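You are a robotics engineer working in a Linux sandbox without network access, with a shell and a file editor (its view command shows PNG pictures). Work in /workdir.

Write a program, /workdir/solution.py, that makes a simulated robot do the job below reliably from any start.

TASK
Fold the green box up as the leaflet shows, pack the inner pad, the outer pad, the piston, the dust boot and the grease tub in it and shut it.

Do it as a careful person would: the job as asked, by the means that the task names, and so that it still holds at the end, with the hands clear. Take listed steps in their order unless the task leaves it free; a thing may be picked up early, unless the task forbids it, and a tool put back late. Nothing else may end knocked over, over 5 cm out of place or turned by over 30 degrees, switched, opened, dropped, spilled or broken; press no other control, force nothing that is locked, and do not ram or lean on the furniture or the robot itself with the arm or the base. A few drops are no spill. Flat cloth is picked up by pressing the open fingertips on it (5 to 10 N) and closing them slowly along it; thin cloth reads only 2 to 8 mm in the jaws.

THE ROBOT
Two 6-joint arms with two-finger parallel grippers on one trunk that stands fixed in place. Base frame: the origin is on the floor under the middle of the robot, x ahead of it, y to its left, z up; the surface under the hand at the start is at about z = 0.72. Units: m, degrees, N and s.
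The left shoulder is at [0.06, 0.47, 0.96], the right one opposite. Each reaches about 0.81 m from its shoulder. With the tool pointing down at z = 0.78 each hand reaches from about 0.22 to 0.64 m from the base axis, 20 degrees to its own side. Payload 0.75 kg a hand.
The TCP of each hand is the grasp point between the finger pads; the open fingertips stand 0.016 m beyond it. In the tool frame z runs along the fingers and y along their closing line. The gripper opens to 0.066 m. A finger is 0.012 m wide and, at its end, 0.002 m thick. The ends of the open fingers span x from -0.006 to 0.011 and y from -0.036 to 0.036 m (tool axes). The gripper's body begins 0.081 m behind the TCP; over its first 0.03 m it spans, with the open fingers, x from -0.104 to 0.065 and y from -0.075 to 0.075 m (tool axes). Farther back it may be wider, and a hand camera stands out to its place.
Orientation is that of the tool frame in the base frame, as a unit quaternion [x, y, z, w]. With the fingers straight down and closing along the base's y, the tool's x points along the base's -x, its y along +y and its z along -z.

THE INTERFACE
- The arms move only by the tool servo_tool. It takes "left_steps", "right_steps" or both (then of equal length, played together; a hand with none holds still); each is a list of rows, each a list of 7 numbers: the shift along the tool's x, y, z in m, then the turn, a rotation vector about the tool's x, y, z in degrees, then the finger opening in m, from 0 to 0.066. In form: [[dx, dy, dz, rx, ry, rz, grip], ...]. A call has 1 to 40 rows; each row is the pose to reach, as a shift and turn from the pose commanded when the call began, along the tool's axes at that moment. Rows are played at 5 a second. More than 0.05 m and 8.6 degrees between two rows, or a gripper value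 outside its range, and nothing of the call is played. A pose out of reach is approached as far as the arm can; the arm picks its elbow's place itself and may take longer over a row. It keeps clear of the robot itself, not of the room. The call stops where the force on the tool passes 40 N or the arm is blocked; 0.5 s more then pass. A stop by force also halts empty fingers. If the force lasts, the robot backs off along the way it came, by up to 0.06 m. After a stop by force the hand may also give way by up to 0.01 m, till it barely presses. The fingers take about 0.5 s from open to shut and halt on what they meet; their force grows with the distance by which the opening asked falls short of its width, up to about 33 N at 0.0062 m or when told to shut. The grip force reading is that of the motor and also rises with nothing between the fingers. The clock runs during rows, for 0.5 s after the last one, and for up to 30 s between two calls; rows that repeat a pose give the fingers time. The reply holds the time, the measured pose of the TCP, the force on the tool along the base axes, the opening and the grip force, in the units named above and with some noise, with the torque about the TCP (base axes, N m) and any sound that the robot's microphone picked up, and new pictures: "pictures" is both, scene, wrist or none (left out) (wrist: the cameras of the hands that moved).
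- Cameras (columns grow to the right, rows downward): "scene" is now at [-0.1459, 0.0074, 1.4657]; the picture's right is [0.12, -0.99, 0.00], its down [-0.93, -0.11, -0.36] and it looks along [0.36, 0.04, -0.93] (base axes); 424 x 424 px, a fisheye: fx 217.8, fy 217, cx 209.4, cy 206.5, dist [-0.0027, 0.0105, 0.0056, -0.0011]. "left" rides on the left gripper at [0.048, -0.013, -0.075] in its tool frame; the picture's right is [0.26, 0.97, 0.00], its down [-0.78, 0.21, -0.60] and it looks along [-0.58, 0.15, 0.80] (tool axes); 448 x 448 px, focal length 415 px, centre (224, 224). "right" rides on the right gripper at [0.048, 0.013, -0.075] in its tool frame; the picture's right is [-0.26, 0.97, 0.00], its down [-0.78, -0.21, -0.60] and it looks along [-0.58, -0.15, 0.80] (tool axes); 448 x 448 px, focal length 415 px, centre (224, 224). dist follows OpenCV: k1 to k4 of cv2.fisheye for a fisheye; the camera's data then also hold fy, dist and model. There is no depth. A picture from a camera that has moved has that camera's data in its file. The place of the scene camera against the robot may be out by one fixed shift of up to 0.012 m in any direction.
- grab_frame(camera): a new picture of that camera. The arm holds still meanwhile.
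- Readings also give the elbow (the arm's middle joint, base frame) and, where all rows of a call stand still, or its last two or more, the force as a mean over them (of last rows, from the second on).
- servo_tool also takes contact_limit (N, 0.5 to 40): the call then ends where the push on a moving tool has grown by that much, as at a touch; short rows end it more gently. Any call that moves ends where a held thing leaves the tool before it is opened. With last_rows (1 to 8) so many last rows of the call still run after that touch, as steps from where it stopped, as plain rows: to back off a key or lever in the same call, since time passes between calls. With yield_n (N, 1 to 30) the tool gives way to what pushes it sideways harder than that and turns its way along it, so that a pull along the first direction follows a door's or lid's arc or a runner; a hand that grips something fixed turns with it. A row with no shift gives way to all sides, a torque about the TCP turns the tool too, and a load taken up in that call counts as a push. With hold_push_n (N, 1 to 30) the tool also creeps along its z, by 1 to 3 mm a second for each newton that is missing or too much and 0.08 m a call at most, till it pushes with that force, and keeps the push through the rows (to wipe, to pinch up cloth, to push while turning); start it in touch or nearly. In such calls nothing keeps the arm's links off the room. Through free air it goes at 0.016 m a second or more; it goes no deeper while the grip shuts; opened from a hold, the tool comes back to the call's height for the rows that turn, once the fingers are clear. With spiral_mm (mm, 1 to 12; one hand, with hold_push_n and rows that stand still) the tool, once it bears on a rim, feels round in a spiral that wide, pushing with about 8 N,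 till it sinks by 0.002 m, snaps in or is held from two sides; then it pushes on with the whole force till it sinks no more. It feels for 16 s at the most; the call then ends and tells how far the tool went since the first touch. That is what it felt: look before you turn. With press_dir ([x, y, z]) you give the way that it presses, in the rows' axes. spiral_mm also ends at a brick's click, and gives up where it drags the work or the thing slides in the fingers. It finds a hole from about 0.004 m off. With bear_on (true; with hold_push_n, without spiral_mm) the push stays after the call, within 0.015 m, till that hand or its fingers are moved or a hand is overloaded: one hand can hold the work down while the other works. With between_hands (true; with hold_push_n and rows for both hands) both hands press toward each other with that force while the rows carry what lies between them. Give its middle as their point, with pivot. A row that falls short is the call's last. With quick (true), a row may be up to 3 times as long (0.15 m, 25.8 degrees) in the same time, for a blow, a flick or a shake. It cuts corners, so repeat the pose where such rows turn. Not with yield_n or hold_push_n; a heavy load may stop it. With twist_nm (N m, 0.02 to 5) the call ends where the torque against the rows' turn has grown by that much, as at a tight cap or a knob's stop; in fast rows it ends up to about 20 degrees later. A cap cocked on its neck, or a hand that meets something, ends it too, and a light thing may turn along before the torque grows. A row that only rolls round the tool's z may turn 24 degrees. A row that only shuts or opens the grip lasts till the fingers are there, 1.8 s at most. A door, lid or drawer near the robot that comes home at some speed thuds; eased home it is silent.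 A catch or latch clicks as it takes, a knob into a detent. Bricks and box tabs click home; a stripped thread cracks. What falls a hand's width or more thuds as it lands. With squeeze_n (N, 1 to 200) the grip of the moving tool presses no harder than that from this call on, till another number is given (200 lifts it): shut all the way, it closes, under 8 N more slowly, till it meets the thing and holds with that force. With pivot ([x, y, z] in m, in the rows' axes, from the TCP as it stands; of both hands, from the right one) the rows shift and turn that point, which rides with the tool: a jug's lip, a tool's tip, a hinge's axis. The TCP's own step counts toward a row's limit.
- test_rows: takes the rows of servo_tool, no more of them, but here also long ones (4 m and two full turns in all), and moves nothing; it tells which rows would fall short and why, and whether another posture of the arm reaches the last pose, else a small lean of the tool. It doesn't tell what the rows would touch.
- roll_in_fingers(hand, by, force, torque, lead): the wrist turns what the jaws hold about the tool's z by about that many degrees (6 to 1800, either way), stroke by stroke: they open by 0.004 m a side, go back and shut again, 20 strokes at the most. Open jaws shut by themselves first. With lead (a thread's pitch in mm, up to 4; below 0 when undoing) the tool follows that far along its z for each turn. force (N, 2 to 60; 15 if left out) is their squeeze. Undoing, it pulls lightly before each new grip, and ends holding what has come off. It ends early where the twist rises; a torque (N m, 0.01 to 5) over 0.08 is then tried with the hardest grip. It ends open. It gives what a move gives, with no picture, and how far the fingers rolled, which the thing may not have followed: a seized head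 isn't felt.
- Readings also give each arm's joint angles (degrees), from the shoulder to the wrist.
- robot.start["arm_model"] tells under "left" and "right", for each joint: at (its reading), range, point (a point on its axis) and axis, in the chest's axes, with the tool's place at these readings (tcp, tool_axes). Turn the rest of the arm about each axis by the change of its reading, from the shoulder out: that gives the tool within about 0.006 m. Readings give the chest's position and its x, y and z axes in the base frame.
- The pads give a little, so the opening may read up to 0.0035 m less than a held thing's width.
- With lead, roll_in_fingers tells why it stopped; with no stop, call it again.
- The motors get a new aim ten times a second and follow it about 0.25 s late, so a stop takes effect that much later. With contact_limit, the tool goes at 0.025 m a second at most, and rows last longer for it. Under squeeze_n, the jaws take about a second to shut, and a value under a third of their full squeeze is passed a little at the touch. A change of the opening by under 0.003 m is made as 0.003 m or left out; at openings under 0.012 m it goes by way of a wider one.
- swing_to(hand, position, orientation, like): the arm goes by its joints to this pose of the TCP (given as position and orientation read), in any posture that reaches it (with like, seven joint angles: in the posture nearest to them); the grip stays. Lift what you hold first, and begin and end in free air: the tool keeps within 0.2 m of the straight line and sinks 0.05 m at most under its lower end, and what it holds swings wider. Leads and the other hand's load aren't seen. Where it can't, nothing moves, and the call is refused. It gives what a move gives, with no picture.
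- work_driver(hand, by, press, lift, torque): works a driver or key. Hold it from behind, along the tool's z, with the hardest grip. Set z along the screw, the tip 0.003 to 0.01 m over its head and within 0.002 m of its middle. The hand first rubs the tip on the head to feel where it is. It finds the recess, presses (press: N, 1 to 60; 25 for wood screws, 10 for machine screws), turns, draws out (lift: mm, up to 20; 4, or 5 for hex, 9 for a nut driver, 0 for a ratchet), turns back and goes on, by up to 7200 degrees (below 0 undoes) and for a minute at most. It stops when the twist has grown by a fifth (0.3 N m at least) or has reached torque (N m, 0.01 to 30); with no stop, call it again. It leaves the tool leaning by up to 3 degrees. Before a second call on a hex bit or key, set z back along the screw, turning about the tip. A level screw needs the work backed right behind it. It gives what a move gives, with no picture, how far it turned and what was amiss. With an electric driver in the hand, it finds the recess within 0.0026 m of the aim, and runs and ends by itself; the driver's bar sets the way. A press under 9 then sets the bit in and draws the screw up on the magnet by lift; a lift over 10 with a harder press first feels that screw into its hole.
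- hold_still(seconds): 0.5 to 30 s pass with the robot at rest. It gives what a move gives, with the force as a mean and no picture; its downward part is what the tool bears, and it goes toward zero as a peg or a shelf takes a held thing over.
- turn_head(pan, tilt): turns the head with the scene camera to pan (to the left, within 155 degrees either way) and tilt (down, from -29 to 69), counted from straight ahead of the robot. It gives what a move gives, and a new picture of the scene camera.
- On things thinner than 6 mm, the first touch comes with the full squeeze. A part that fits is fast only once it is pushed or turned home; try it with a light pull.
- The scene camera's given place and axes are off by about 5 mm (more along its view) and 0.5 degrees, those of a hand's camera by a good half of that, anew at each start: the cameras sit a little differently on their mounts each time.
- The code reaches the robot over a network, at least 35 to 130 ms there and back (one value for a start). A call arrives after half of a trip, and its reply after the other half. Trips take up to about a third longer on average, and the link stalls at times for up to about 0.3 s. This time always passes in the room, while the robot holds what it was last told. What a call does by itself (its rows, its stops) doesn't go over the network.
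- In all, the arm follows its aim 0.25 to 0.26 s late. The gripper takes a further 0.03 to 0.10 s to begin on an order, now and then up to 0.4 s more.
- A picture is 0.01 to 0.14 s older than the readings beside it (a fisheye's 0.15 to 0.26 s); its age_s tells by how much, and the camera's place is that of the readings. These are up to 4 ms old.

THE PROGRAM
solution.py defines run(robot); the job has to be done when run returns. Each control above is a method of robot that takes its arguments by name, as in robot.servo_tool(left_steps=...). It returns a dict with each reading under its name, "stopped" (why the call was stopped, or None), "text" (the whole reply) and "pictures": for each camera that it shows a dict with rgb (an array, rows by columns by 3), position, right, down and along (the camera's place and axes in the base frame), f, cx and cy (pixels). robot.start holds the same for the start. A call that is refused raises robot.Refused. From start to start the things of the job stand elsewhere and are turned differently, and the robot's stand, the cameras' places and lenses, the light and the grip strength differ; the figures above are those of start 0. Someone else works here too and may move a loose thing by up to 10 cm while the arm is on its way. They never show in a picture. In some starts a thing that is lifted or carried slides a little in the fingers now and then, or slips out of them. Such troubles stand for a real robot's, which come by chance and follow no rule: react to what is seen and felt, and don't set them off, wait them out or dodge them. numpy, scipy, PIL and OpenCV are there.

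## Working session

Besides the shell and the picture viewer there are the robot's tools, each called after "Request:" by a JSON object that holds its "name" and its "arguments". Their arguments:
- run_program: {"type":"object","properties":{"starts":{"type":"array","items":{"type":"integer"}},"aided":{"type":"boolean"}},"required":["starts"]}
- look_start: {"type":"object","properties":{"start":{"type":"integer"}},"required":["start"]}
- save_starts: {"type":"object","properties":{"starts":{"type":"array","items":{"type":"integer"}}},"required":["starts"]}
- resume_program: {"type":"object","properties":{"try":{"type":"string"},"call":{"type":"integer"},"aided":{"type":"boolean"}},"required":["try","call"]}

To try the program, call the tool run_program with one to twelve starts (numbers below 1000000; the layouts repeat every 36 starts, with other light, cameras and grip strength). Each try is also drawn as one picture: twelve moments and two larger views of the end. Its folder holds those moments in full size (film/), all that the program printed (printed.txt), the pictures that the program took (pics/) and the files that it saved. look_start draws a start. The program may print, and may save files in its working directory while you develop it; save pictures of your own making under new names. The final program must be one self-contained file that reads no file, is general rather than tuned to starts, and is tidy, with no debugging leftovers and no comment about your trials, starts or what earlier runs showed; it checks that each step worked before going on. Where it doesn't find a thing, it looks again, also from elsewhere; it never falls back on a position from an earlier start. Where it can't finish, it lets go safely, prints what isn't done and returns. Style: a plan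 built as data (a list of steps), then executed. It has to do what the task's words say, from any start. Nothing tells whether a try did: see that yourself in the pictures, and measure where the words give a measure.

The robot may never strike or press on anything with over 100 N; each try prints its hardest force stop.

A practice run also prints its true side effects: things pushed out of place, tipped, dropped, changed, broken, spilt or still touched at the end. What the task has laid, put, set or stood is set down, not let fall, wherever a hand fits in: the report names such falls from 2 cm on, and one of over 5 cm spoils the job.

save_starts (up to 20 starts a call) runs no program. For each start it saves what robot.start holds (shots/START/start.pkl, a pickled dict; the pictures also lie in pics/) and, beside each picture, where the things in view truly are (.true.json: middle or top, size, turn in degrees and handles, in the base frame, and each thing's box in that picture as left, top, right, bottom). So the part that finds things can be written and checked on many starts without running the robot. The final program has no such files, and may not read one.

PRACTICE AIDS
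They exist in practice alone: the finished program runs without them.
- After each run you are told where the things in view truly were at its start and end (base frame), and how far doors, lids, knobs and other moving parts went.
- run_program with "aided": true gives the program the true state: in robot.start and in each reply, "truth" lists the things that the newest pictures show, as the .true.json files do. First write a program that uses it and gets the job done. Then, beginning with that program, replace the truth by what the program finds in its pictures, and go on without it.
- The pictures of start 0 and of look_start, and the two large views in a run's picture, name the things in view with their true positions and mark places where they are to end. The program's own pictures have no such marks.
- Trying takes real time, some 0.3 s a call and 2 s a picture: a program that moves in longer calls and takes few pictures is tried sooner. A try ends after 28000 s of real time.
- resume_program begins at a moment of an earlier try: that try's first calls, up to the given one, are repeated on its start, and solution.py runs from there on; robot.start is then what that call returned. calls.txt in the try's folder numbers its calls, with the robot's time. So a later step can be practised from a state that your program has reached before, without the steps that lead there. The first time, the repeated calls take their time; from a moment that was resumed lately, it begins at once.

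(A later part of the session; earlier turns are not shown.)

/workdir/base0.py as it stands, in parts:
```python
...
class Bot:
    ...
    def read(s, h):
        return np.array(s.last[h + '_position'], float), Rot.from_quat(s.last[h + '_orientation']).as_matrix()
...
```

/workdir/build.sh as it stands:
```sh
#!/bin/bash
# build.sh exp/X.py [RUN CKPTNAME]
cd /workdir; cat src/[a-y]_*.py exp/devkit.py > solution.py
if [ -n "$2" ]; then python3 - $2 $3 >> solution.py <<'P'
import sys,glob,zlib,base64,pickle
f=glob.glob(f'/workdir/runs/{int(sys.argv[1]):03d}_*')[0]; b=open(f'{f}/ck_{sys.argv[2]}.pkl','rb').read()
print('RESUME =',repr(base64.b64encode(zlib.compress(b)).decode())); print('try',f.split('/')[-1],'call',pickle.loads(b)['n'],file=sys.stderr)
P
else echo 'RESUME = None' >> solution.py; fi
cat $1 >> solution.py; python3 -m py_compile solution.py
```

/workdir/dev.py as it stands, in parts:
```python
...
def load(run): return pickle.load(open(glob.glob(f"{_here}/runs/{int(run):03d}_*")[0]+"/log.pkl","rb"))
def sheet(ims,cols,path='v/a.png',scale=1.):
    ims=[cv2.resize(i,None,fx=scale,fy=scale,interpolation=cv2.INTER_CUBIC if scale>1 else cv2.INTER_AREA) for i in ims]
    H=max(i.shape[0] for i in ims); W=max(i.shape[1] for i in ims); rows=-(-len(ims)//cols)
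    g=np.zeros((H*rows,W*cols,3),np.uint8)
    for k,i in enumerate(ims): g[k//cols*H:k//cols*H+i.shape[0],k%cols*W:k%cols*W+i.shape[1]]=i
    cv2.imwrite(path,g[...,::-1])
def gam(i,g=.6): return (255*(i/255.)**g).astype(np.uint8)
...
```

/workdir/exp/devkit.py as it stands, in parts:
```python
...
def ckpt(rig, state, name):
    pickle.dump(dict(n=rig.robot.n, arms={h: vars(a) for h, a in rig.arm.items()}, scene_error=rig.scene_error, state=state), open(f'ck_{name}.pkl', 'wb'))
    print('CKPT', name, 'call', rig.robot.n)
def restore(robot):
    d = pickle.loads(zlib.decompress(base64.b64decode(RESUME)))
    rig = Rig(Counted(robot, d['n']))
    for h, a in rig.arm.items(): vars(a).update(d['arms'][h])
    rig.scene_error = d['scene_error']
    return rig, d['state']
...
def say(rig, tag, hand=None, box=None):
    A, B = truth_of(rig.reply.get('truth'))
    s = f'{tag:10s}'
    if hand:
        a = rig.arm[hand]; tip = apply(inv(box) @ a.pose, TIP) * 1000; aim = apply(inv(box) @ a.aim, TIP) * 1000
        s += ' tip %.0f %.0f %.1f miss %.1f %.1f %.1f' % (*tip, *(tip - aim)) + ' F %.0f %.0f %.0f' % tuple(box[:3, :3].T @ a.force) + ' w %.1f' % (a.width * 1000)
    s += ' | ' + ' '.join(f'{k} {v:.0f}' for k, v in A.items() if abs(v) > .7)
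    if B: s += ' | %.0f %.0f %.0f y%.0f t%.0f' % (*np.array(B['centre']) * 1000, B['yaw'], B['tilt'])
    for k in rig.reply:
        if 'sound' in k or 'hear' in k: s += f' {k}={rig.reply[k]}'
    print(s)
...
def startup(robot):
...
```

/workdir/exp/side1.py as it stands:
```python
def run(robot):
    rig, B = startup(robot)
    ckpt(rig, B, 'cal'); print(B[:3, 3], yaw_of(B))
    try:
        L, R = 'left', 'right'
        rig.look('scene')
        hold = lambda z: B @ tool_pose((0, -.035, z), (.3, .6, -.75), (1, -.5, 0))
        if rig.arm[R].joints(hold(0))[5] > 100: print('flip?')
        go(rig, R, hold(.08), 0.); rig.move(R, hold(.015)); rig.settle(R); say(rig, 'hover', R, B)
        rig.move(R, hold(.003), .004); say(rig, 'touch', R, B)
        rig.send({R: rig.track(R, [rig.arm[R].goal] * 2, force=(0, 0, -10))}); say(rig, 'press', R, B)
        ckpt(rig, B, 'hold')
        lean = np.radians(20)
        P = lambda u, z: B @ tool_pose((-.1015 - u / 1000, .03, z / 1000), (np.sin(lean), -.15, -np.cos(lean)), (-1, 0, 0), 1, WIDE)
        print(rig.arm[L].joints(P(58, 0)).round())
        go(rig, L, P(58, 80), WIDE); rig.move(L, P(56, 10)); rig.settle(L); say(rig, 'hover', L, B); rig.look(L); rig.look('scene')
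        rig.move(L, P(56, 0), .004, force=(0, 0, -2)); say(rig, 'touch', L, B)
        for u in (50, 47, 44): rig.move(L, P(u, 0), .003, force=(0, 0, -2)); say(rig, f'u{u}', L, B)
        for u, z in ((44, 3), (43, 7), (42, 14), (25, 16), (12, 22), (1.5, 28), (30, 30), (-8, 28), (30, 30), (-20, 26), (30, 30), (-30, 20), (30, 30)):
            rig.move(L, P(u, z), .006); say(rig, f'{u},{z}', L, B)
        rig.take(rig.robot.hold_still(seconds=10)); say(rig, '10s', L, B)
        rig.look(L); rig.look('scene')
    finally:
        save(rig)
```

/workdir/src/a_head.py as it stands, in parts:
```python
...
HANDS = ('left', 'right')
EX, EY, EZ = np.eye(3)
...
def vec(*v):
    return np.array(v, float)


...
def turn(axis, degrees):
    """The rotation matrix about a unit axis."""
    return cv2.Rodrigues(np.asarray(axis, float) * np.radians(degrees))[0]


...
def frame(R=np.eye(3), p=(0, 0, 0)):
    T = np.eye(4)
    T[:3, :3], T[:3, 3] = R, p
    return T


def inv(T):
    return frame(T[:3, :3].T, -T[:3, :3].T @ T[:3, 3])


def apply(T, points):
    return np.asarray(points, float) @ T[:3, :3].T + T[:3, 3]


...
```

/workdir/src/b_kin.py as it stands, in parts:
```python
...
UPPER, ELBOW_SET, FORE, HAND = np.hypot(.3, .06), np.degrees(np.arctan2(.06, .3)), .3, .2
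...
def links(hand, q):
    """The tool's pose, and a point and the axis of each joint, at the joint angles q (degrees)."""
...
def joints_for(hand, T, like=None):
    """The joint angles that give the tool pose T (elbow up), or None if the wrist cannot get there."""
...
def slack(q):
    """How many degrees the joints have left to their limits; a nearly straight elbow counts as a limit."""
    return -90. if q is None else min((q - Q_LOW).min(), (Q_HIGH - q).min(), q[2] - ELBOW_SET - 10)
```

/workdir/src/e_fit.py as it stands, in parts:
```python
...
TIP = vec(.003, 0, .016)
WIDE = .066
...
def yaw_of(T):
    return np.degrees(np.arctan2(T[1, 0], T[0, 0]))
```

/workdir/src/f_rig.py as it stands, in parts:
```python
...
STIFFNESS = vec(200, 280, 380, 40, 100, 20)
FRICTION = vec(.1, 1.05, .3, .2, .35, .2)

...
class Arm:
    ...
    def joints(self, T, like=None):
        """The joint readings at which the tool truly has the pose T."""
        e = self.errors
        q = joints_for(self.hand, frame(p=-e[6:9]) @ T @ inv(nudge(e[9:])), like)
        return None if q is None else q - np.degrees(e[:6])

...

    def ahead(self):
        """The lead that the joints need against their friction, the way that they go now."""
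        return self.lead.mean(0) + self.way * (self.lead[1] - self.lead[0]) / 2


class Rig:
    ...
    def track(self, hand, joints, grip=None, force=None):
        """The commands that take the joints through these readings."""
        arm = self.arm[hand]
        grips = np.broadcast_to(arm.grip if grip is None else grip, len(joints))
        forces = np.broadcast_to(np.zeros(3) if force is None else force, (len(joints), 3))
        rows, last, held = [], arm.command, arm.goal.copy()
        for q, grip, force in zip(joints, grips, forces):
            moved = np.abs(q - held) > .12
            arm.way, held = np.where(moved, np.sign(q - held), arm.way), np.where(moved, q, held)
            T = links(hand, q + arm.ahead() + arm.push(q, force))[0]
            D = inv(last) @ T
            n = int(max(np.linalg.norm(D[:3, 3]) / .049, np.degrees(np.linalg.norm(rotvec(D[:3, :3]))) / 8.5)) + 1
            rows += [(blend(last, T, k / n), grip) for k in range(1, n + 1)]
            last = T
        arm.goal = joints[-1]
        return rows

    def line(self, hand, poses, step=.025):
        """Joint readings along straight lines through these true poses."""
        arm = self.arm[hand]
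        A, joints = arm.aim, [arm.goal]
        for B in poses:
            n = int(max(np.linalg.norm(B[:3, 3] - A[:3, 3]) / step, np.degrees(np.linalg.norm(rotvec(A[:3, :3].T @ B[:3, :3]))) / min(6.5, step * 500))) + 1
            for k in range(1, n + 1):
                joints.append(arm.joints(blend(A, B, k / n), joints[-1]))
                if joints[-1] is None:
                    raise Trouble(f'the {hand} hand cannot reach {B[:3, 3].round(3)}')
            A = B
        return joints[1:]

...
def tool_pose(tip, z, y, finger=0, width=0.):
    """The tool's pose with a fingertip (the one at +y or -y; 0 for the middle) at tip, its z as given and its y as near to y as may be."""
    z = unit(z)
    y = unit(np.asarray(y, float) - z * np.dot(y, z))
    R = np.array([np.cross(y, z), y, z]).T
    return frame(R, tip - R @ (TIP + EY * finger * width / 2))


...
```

```bash
cd /workdir; python3 - <<'E'
from dev import *
L=load(6); prev={}
for i,e in enumerate(L[:46]):
    if 'arms' not in e: continue
    for h in HANDS:
        a=e['arms'][h]
        if a['command'] is None: continue
        if h in prev and np.allclose(prev[h],a['command']) and i>3 and abs(a['q']-prev[h+'q']).max()<.3: continue
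        prev[h]=a['command']; prev[h+'q']=a['q']; qc=joints_for(h,a['command'],a['q'])
        print(i,h[0],' '.join(f'{x:4.0f}' for x in a['q']),'| way',' '.join(f'{x:2.0f}' for x in a['way']),'| c-r',' '.join(f'{x:5.1f}' for x in qc-a['q']),'| g-r',' '.join(f'{x:5.1f}' for x in a['goal']-a['q']))
sheet([gam(e['pic']['rgb']) for e in L if 'pic' in e][-4:-2],2,scale=1.5)
E
```

```text
1 l    0  -15  110    0   87    0 | way  0  0  0  0  0  0 | c-r  49.7  60.2 -69.0  -0.1   8.3  49.7 | g-r  49.7  60.3 -69.1  -0.1   8.4  49.6
1 r   22   18   85    0   78   22 | way  0  0  0  0  0  0 | c-r   0.0  -0.1   0.0  -0.0  -0.0   0.1 | g-r  -0.0   0.0  -0.0  -0.0   0.1   0.0
2 l    0  -15  110    0   87   -0 | way  0  0  0  0  0  0 | c-r  -0.0  -1.3   0.1  -0.1  -0.1   0.0 | g-r  -0.0  -1.3   0.1  -0.1  -0.1   0.0
2 r    0  -15  110    0   86   -0 | way  0  0  0  0  0  0 | c-r  22.4  32.2 -24.9   0.0  -8.1  22.3 | g-r  22.4  32.3 -24.9   0.0  -8.0  22.2
3 l    0  -15  110    0   86   -0 | way  0  0  0  0  0  0 | c-r  -0.0  -1.2  -0.0  -0.1  -0.0   0.0 | g-r  -0.0  -1.2  -0.0  -0.1  -0.0   0.0
3 r   -0  -15  110    0   86    0 | way  0  0  0  0  0  0 | c-r   0.0  -1.6   0.0  -0.1   0.2  -0.0 | g-r   0.0  -1.6   0.0  -0.1   0.2  -0.0
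4 l   39    9  106  -30   69  -40 | way  1  1 -1 -1 -1 -1 | c-r   0.3  -0.2  -0.6  -0.4  -0.5  -0.1 | g-r  19.6  10.7  -2.6 -15.5  -8.9 -20.0
5 l   58   21  103  -46   60  -60 | way  1  1 -1 -1 -1 -1 | c-r   0.2  -0.1  -0.6  -0.5  -0.1  -0.4 | g-r   0.1  -1.2  -0.3  -0.3   0.2  -0.2
8 l   43   45   57    5   95  -12 | way -1  1 -1  1  1  1 | c-r  -0.1  -0.4  -1.0   0.3   0.5   0.7 | g-r  -8.9  12.9 -28.7  30.3  21.0  30.0
9 l   35   59   29   34  116   18 | way -1  1 -1  1  1  1 | c-r  -0.2  -0.5  -0.9   0.6   0.4   0.2 | g-r  -0.1  -1.6  -0.6   0.4   0.1  -0.0
12 l   30   24   99   54   59   37 | way -1 -1  1  1 -1  1 | c-r  -0.2  -2.6   0.7   0.6  -0.6   0.1 | g-r  -0.1  -1.5   0.4   0.4  -0.2  -0.1
13 r   -0  -15  110    0   86   -0 | way  0  0  0  0  0  0 | c-r   0.0  -1.3  -0.2  -0.1  -0.0   0.1 | g-r   0.0  -1.3  -0.2  -0.1  -0.0   0.1
15 l    0  -16  110    0   87   -0 | way -1 -1  1 -1  1 -1 | c-r  -0.1  -1.5   0.3  -0.4   0.2  -0.1 | g-r  -0.0  -0.4  -0.0  -0.2  -0.1   0.1
16 r   42   17   94  -14   64  -49 | way  1  1 -1 -1 -1 -1 | c-r   0.0  -0.2  -0.6   0.1  -0.5  -0.5 | g-r   8.9   5.7  -3.8  -2.7  -4.9 -10.9
17 r   51   24   90  -17   59  -60 | way  1  1 -1 -1 -1 -1 | c-r   0.1  -0.1  -0.9  -0.1  -0.1  -0.4 | g-r   0.0  -1.2  -0.6   0.1   0.3  -0.2
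20 l   -0  -16  110    0   87   -0 | way -1 -1  1 -1  1 -1 | c-r   0.1  -1.2  -0.1  -0.2   0.1  -0.0 | g-r   0.2  -0.1  -0.4  -0.0  -0.2   0.2
20 r   55   18  105   -2   50   -6 | way  1 -1  1  1 -1  1 | c-r   0.1  -2.5   0.2   0.3  -0.4   0.2 | g-r  -0.0  -1.5  -0.1   0.1  -0.0   0.0
23 r   45   26   86   24   70   -1 | way -1  1 -1  1  1  1 | c-r  -0.2  -0.2  -0.7   0.5   0.2   0.1 | g-r  -0.1  -1.2  -0.4   0.3  -0.1  -0.1
26 r    0  -15  109   -0   87   -0 | way -1 -1  1 -1  1  1 | c-r  -0.3  -2.1   0.8  -0.1   0.0   0.3 | g-r  -0.2  -1.1   0.5   0.1  -0.3   0.1
28 r   40   26  103   46   22   94 | way  1  1 -1  1 -1  1 | c-r   0.2  -0.4  -0.5   0.6  -0.7   0.2 | g-r  10.1   8.7  -2.1  11.9 -16.4  23.4
29 r   50   36  101   56    7  119 | way  1  1 -1  1 -1  1 | c-r   0.5  -0.2  -0.4   2.1  -0.8  -1.7 | g-r   0.4  -1.3  -0.1   1.9  -0.5  -1.9
30 r   50   44   99  119    6   56 | way  1  1 -1  1  1 -1 | c-r   0.1   0.2  -0.3   4.8   0.5  -4.7 | g-r  -0.0  -0.8   0.0   4.6   0.2  -4.5
31 r   50   44   99  124    6   51 | way  1 -1 -1  1  1 -1 | c-r   0.1  -1.9  -0.3   2.3   0.4  -2.2 | g-r  -0.0  -0.8   0.0  -0.2  -0.0   0.3
32 r   50   44   99  124    6   51 | way  1 -1 -1 -1  1  1 | c-r   0.1  -2.3  -0.3  -0.4   0.2   0.7 | g-r  -0.0  -0.8   0.0  -0.2  -0.2   0.5
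33 r   50   44   99  121    6   53 | way  1 -1 -1 -1 -1  1 | c-r   0.1  -2.7  -0.2   1.6   0.0  -1.5 | g-r  -0.0  -0.8   0.1   1.9   0.4  -1.9
34 r   50   45   99  132    7   42 | way  1  1 -1  1  1 -1 | c-r   0.1   0.8  -0.4   1.6  -0.2  -1.4 | g-r   0.0   0.2  -0.1  -0.8  -0.5   0.9
35 r   50   45   99  133    7   41 | way  1  1 -1  1  1 -1 | c-r   0.1   1.8   0.2  -0.3  -0.8   0.4 | g-r  -0.0   0.0   0.0  -2.5  -0.5   2.7
36 l   65   25  109  -22   33  170 | way  1  1 -1 -1 -1  1 | c-r   0.4   0.0  -0.9  -0.5  -0.1   0.8 | g-r   0.3  -1.0  -0.6  -0.3   0.2   0.6
37 l   65   33  109  -27   26  175 | way -1  1 -1 -1 -1 -1 | c-r   0.3   1.7  -0.7  -4.9  -1.9 -354.4 | g-r   0.4   0.6  -0.4  -4.7  -1.5 -354.2
38 l   65   33  108  -28   26   79 | way  1  1 -1 -1 -1 -1 | c-r   0.8   1.4  -0.3  -5.8  -1.8   6.6 | g-r   0.5   0.1   0.2  -3.3  -1.5 -257.7
39 l   65   33  108  -29   25   -2 | way  1  1 -1 -1 -1 -1 | c-r   0.5   1.3  -0.1  -5.2  -2.0   5.4 | g-r   0.4  -0.1   0.3  -2.6  -0.8 -177.2
40 l   65   33  108  -29   25  -43 | way  1  1  1 -1 -1 -1 | c-r   0.7   1.3   0.6  -6.3  -2.0 -41.9 | g-r   0.4  -0.1   0.3  -2.4  -0.5 -135.9
41 l   65   33  108  -29   25  -43 | way  1  1  1 -1 -1 -1 | c-r   0.9   1.3   0.8  -7.5  -2.2 -109.8 | g-r   0.4  -0.1   0.3  -2.4  -0.5 -135.8
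44 l   65   33  108  -29   25  -43 | way  1  1 -1 -1 -1  1 | c-r   0.9   3.0  -0.1  -9.2  -3.3 -133.8 | g-r   0.4   1.4   0.2  -4.2  -1.6 -134.0
45 l   65   33  109  -34   22   -7 | way -1  1 -1  1 -1 -1 | c-r  -0.6   3.2  -2.0   2.3  -1.0 -145.3 | g-r  -0.7   1.7  -1.7   2.0   0.7 -171.4
```

View /workdir/v/a.png

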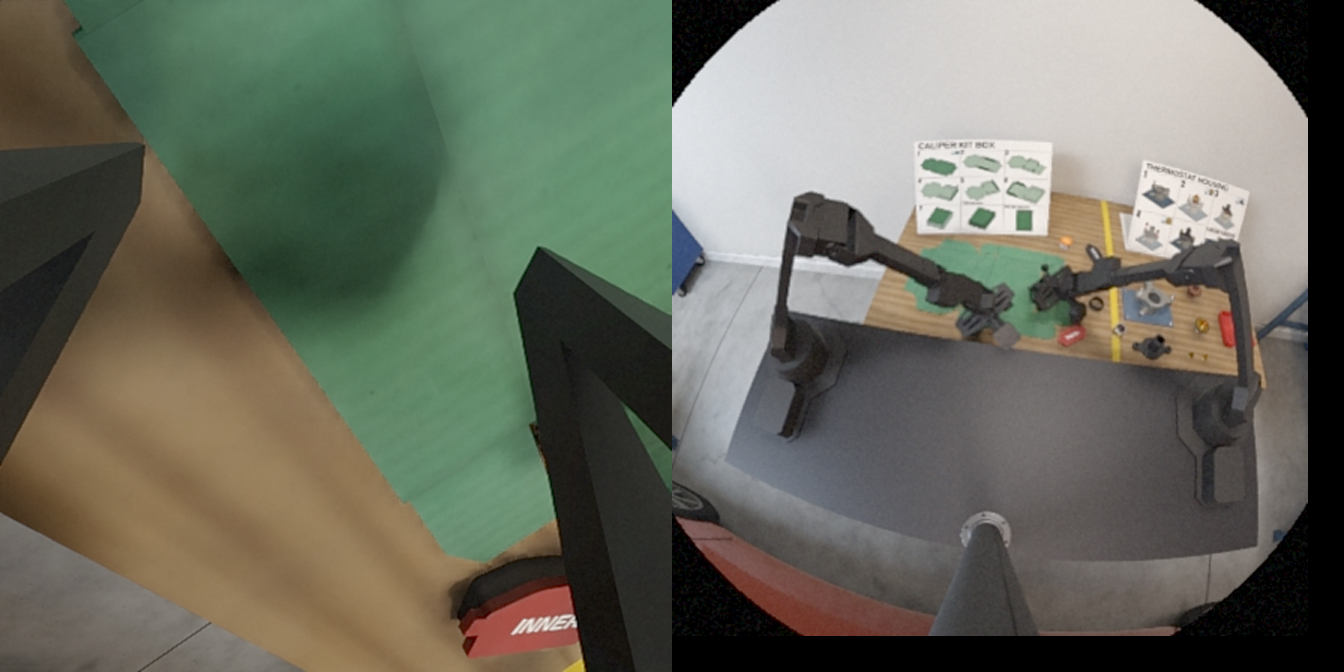

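```bash
cd /workdir; python3 - <<'E'
s=open('src/f_rig.py').read()
s=s.replace("FRICTION = vec(.1, 1.05, .3, .2, .35, .2)","FRICTION = vec(.15, 1.1, .45, .3, .35, .25)\nSAG = vec(0, 2.7, .7, 0, 0, 0)")
s=s.replace('''    def ahead(self):
        """The lead that the joints need against their friction, the way that they go now."""
        return self.lead.mean(0) + self.way * (self.lead[1] - self.lead[0]) / 2''','''    def ahead(self, q):
        """The lead that the joints need against their sag, and against their friction the way that they go now."""
        T, points, axes = links(self.hand, q)
        sag = SAG * (np.cross(apply(T, (0, 0, -.1)) - points, EZ) * axes).sum(1)
        return sag + self.lead.mean(0) + self.way * (self.lead[1] - self.lead[0]) / 2''')
s=s.replace("arm.ahead()","arm.ahead(q)")
s=s.replace("                if joints[-1] is None:","                if slack(joints[-1]) < 1:")
open('src/f_rig.py','w').write(s)
s=open('src/b_kin.py').read()
s=s.replace("q[2] - ELBOW_SET - 10)","q[2] - ELBOW_SET - 10, abs(q[4]) - 9)").replace("a nearly straight elbow counts","a nearly straight elbow or wrist counts")
open('src/b_kin.py','w').write(s)
s=open('exp/side1.py').read()
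s=s.replace("rig, B = startup(robot)\n    ckpt(rig, B, 'cal'); print(B[:3, 3], yaw_of(B))","rig, B = restore(robot)\n    for a in rig.arm.values(): a.lead = np.array([-FRICTION, FRICTION])")
s=s.replace("tool_pose((0, -.035, z), (.3, .6, -.75), (1, -.5, 0))","tool_pose((.02, -.04, z), (.15, .35, -.92), (-1, .5, 0))").replace("if rig.arm[R].joints(hold(0))[5] > 100: print('flip?')","print(rig.arm[R].joints(hold(0)).round())")
s=s.replace("(np.sin(lean), -.15, -np.cos(lean)), (-1, 0, 0), 1, WIDE)","(np.sin(lean), -.15, -np.cos(lean)), (1, 0, 0), -1, WIDE)").replace(".03, z / 1000",".045, z / 1000").replace("hold(.003)","hold(.004)")
s=s.replace("tip = apply(inv(box) @ a.pose, TIP)","X")
open('exp/side1.py','w').write(s)
E
python3 - <<'E'
from dev import *
B=frame(turn(EZ,-4),(.419,.02,.72)); lean=np.radians(20)
print(joints_for('right',B@tool_pose((.02, -.04, 0), (.15, .35, -.92), (-1, .5, 0))))
for u in (58,-30): print(joints_for('left',B @ tool_pose((-.1015 - u / 1000, .045, 0), (np.sin(lean), -.15, -np.cos(lean)), (1, 0, 0), -1, WIDE)))
E
./build.sh exp/side1.py 6 cal
```

```text
[ 48.016  50.703  76.848  10.892  31.096 -19.951]
[ 65.621  34.228 109.566 -35.883  22.794   4.888]
[ 55.583  40.049  96.787 -23.492  25.695 -17.147]try 006_start34 call 26
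```

Request:
{"name": "resume_program", "arguments": {"try": "006_start34", "call": 26, "aided": true}}

```text
start 34: the program ran to its end; ended at 93 s after 34 calls; force stops 0; side effects: pad box is still touched; picture: runs/007_start34/film.png
truly, at the start (base frame, m): green box middle [0.419, 0.02, 0.721], turned -4.0 degrees; inner pad middle [0.285, -0.14, 0.728], turned -55.0 degrees; green box inside top [0.419, 0.022, 0.723], turned -4.0 degrees; outer pad middle [0.587, -0.21, 0.728], turned -152.0 degrees; piston middle [0.32, -0.273, 0.733], turned 165.0 degrees; dust boot middle [0.4, -0.21, 0.728], turned -4.0 degrees; grease tub middle [0.615, -0.116, 0.732], turned -122.0 degrees; green box back wall middle [0.426, 0.12, 0.721], turned to -0.0 degrees (shut 90.0, open 0.0); green box left side middle [0.293, 0.028, 0.721], turned to 0.0 degrees (shut 90.0, open 0.0); green box front wall middle [0.412, -0.081, 0.721], turned to -0.0 degrees (shut 90.0, open 0.0); green box right side middle [0.544, 0.011, 0.721], turned to 0.0 degrees (shut 90.0, open 0.0); green box left back ear middle [0.3, 0.128, 0.721], turned to 0.0 degrees (shut 90.0, open 0.0); green box right back ear middle [0.551, 0.111, 0.721], turned to 0.0 degrees (shut 90.0, open 0.0); green box wall top middle [0.41, -0.108, 0.721], turned to -0.0 degrees (shut 90.0, open 0.0); green box lid middle [0.432, 0.216, 0.721], turned to 0.0 degrees (shut 90.0, open 0.0); green box left front ear middle [0.286, -0.074, 0.721], turned to -0.0 degrees (shut 90.0, open 0.0)
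truly, at the end (base frame, m): green box middle [0.419, 0.02, 0.721], turned -4.0 degrees; inner pad middle [0.285, -0.14, 0.728], turned -55.0 degrees; green box inside top [0.419, 0.022, 0.723], turned -4.0 degrees; outer pad middle [0.587, -0.21, 0.728], turned -152.0 degrees; piston middle [0.32, -0.273, 0.733], turned 165.0 degrees; dust boot middle [0.4, -0.21, 0.728], turned -4.0 degrees; green box front wall middle [0.412, -0.08, 0.721], turned to 0.0 degrees (shut 90.0, open 0.0); green box left side middle [0.294, 0.029, 0.722], turned to 1.2 degrees (shut 90.0, open 0.0); green box left back ear middle [0.301, 0.129, 0.722], turned to 0.0 degrees (shut 90.0, open 0.0); green box wall top middle [0.41, -0.108, 0.722], turned to -0.0 degrees (shut 90.0, open 0.0); green box inner wall middle [0.408, -0.134, 0.722], turned to -0.0 degrees (shut 90.0, open 0.0); green box right side middle [0.544, 0.011, 0.721], turned to 0.0 degrees (shut 90.0, open 0.0); green box right front ear middle [0.537, -0.091, 0.722], turned to 0.0 degrees (shut 90.0, open 0.0); green box back wall middle [0.426, 0.121, 0.721], turned to 0.0 degrees (shut 90.0, open 0.0); green box left front ear middle [0.287, -0.073, 0.722], turned to 0.0 degrees (shut 90.0, open 0.0); green box left lid wing middle [0.318, 0.227, 0.722], turned to -0.0 degrees (shut 90.0, open 0.0)
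truly, parts that move: green box back wall turns from 90 (shut) to 0 (open) degrees: -0 at the start, -0 to -0 on the way, 0 at the end; green box left side turns from 90 (shut) to 0 (open) degrees: 0 at the start, 0 to 2.6 on the way, 1.2 at the end; green box front wall turns from 90 (shut) to 0 (open) degrees: -0 at the start, -0 to -0 on the way, 0 at the end; green box right side turns from 90 (shut) to 0 (open) degrees: 0 at the start, 0 to 0 on the way, 0 at the end; green box left back ear turns from 90 (shut) to 0 (open) degrees: 0 at the start, 0 to 0 on the way, 0 at the end; green box right back ear turns from 90 (shut) to 0 (open) degrees: 0 at the start, 0 to 0 on the way, 0 at the end; green box wall top turns from 90 (shut) to 0 (open) degrees: -0 at the start, -0 to -0 on the way, -0 at the end; green box lid turns from 90 (shut) to 0 (open) degrees: 0 at the start, 0 to 0 on the way, -0 at the end
[ 48.  50.  78.  11.  29. -18.]
hover      tip 18 -41 12.2 miss -2.2 -1.3 -2.8 F 1 2 -7 w 0.0 |  | 419 20 721 y-4 t0
touch      tip 20 -39 5.2 miss 0.0 0.9 1.2 F -6 -9 6 w 0.0 |  | 419 20 721 y-4 t0
press      tip 20 -39 3.9 miss 0.0 1.5 -0.1 F -5 -6 13 w 0.0 |  | 419 20 721 y-4 t0
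CKPT hold call 34
[ 65.  34. 110. -34.  22.   3.]
hover      tip -127 47 20.8 miss -0.2 0.6 -0.2 F 5 -10 -8 w 65.9 |  | 419 20 721 y-4 t0
touch      tip -128 50 11.6 miss -1.2 3.0 0.6 F -9 15 18 w 65.9 |  | 419 20 721 y-4 t0
u50        tip -126 48 11.6 miss -5.5 0.9 0.6 F -14 18 19 w 65.9 |  | 419 20 721 y-4 t0
u47        tip -123 46 11.6 miss -6.0 -1.2 0.6 F -16 17 19 w 65.9 |  | 419 20 721 y-4 t0
u44        tip -121 44 11.5 miss -6.3 -2.5 0.4 F -14 15 15 w 65.9 |  | 419 20 721 y-4 t0
44,3       tip -118 46 12.0 miss -3.4 -1.0 -2.0 F 0 -6 -11 w 65.9 |  | 419 20 721 y-4 t0
43,7       tip -118 46 15.0 miss -4.4 -0.9 -3.0 F -2 -3 -9 w 65.9 | sideL 3 | 419 20 721 y-4 t0
42,14      tip -113 47 23.8 miss -0.9 0.6 -1.2 F 0 0 -9 w 65.9 | sideL 1 | 419 20 721 y-4 t0
25,16      tip -98 49 24.0 miss -2.2 2.1 -3.1 F -8 12 4 w 65.9 | sideL 1 | 419 20 721 y-4 t0
12,22      tip -84 49 30.9 miss -1.1 2.1 -2.1 F -5 7 4 w 65.9 | sideL 1 | 419 20 721 y-4 t0
1.5,28     tip -73 48 36.5 miss -1.5 1.5 -2.5 F -9 11 3 w 65.9 | sideL 1 | 419 20 721 y-4 t0
30,30      tip -101 47 40.5 miss -0.3 0.0 -0.5 F 8 -12 -6 w 65.9 | sideL 1 | 419 20 721 y-4 t0
-8,28      tip -65 49 36.3 miss -2.8 2.0 -2.8 F -10 11 4 w 65.9 | sideL 1 | 419 20 721 y-4 t0
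30,30      tip -100 47 40.3 miss 0.4 -0.1 -0.8 F 9 -12 -7 w 65.9 | sideL 1 | 419 20 721 y-4 t0
-20,26     tip -52 49 34.8 miss -1.7 1.9 -2.2 F -10 11 3 w 65.9 | sideL 1 | 419 20 721 y-4 t0
30,30      tip -101 47 41.1 miss -0.5 0.4 0.1 F 9 -11 -6 w 65.9 | sideL 1 | 419 20 721 y-4 t0
-30,20     tip -42 48 29.0 miss -2.0 1.7 -2.1 F -10 12 5 w 65.9 | sideL 1 | 419 20 721 y-4 t0
30,30      tip -101 47 40.4 miss -0.5 0.2 -0.6 F 8 -12 -7 w 65.9 | sideL 1 | 419 20 721 y-4 t0
10s        tip -102 47 41.4 miss -1.7 0.0 0.4 F 4 -6 -4 w 65.9 | sideL 1 | 419 20 721 y-4 t0
```

```bash
cd /workdir; ls runs; head -8 runs/007*/printed.txt
```

```text
003_start0
004_start34
005_start34
006_start34
007_start34
[ 48.  50.  78.  11.  29. -18.]
hover      tip 18 -41 12.2 miss -2.2 -1.3 -2.8 F 1 2 -7 w 0.0 |  | 419 20 721 y-4 t0
touch      tip 20 -39 5.2 miss 0.0 0.9 1.2 F -6 -9 6 w 0.0 |  | 419 20 721 y-4 t0
press      tip 20 -39 3.9 miss 0.0 1.5 -0.1 F -5 -6 13 w 0.0 |  | 419 20 721 y-4 t0
CKPT hold call 34
[ 65.  34. 110. -34.  22.   3.]
hover      tip -127 47 20.8 miss -0.2 0.6 -0.2 F 5 -10 -8 w 65.9 |  | 419 20 721 y-4 t0
touch      tip -128 50 11.6 miss -1.2 3.0 0.6 F -9 15 18 w 65.9 |  | 419 20 721 y-4 t0
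```

```bash
cd /workdir && ls && cat build.sh && wc -l src/* exp/*
```

```text
__pycache__
base0.py
build.sh
bundle.py
cal4.pkl
calfit.py
dev.py
errfit.py
exp
geo.py
pics
rect.py
runs
shots
solution.py
src
start0
tab.py
tipfit.py
v
#!/bin/bash
# build.sh exp/X.py [RUN CKPTNAME]
cd /workdir; cat src/[a-y]_*.py exp/devkit.py > solution.py
if [ -n "$2" ]; then python3 - $2 $3 >> solution.py <<'P'
import sys,glob,zlib,base64,pickle
f=glob.glob(f'/workdir/runs/{int(sys.argv[1]):03d}_*')[0]; b=open(f'{f}/ck_{sys.argv[2]}.pkl','rb').read()
print('RESUME =',repr(base64.b64encode(zlib.compress(b)).decode())); print('try',f.split('/')[-1],'call',pickle.loads(b)['n'],file=sys.stderr)
P
else echo 'RESUME = None' >> solution.py; fi
cat $1 >> solution.py; python3 -m py_compile solution.py
   58 src/a_head.py
   51 src/b_kin.py
   47 src/c_model.py
  147 src/d_see.py
  145 src/e_fit.py
  241 src/f_rig.py
   28 exp/calib.py
   65 exp/devkit.py
   92 exp/e_move0.old
   23 exp/fric.py
   24 exp/side1.py
  921 total
```

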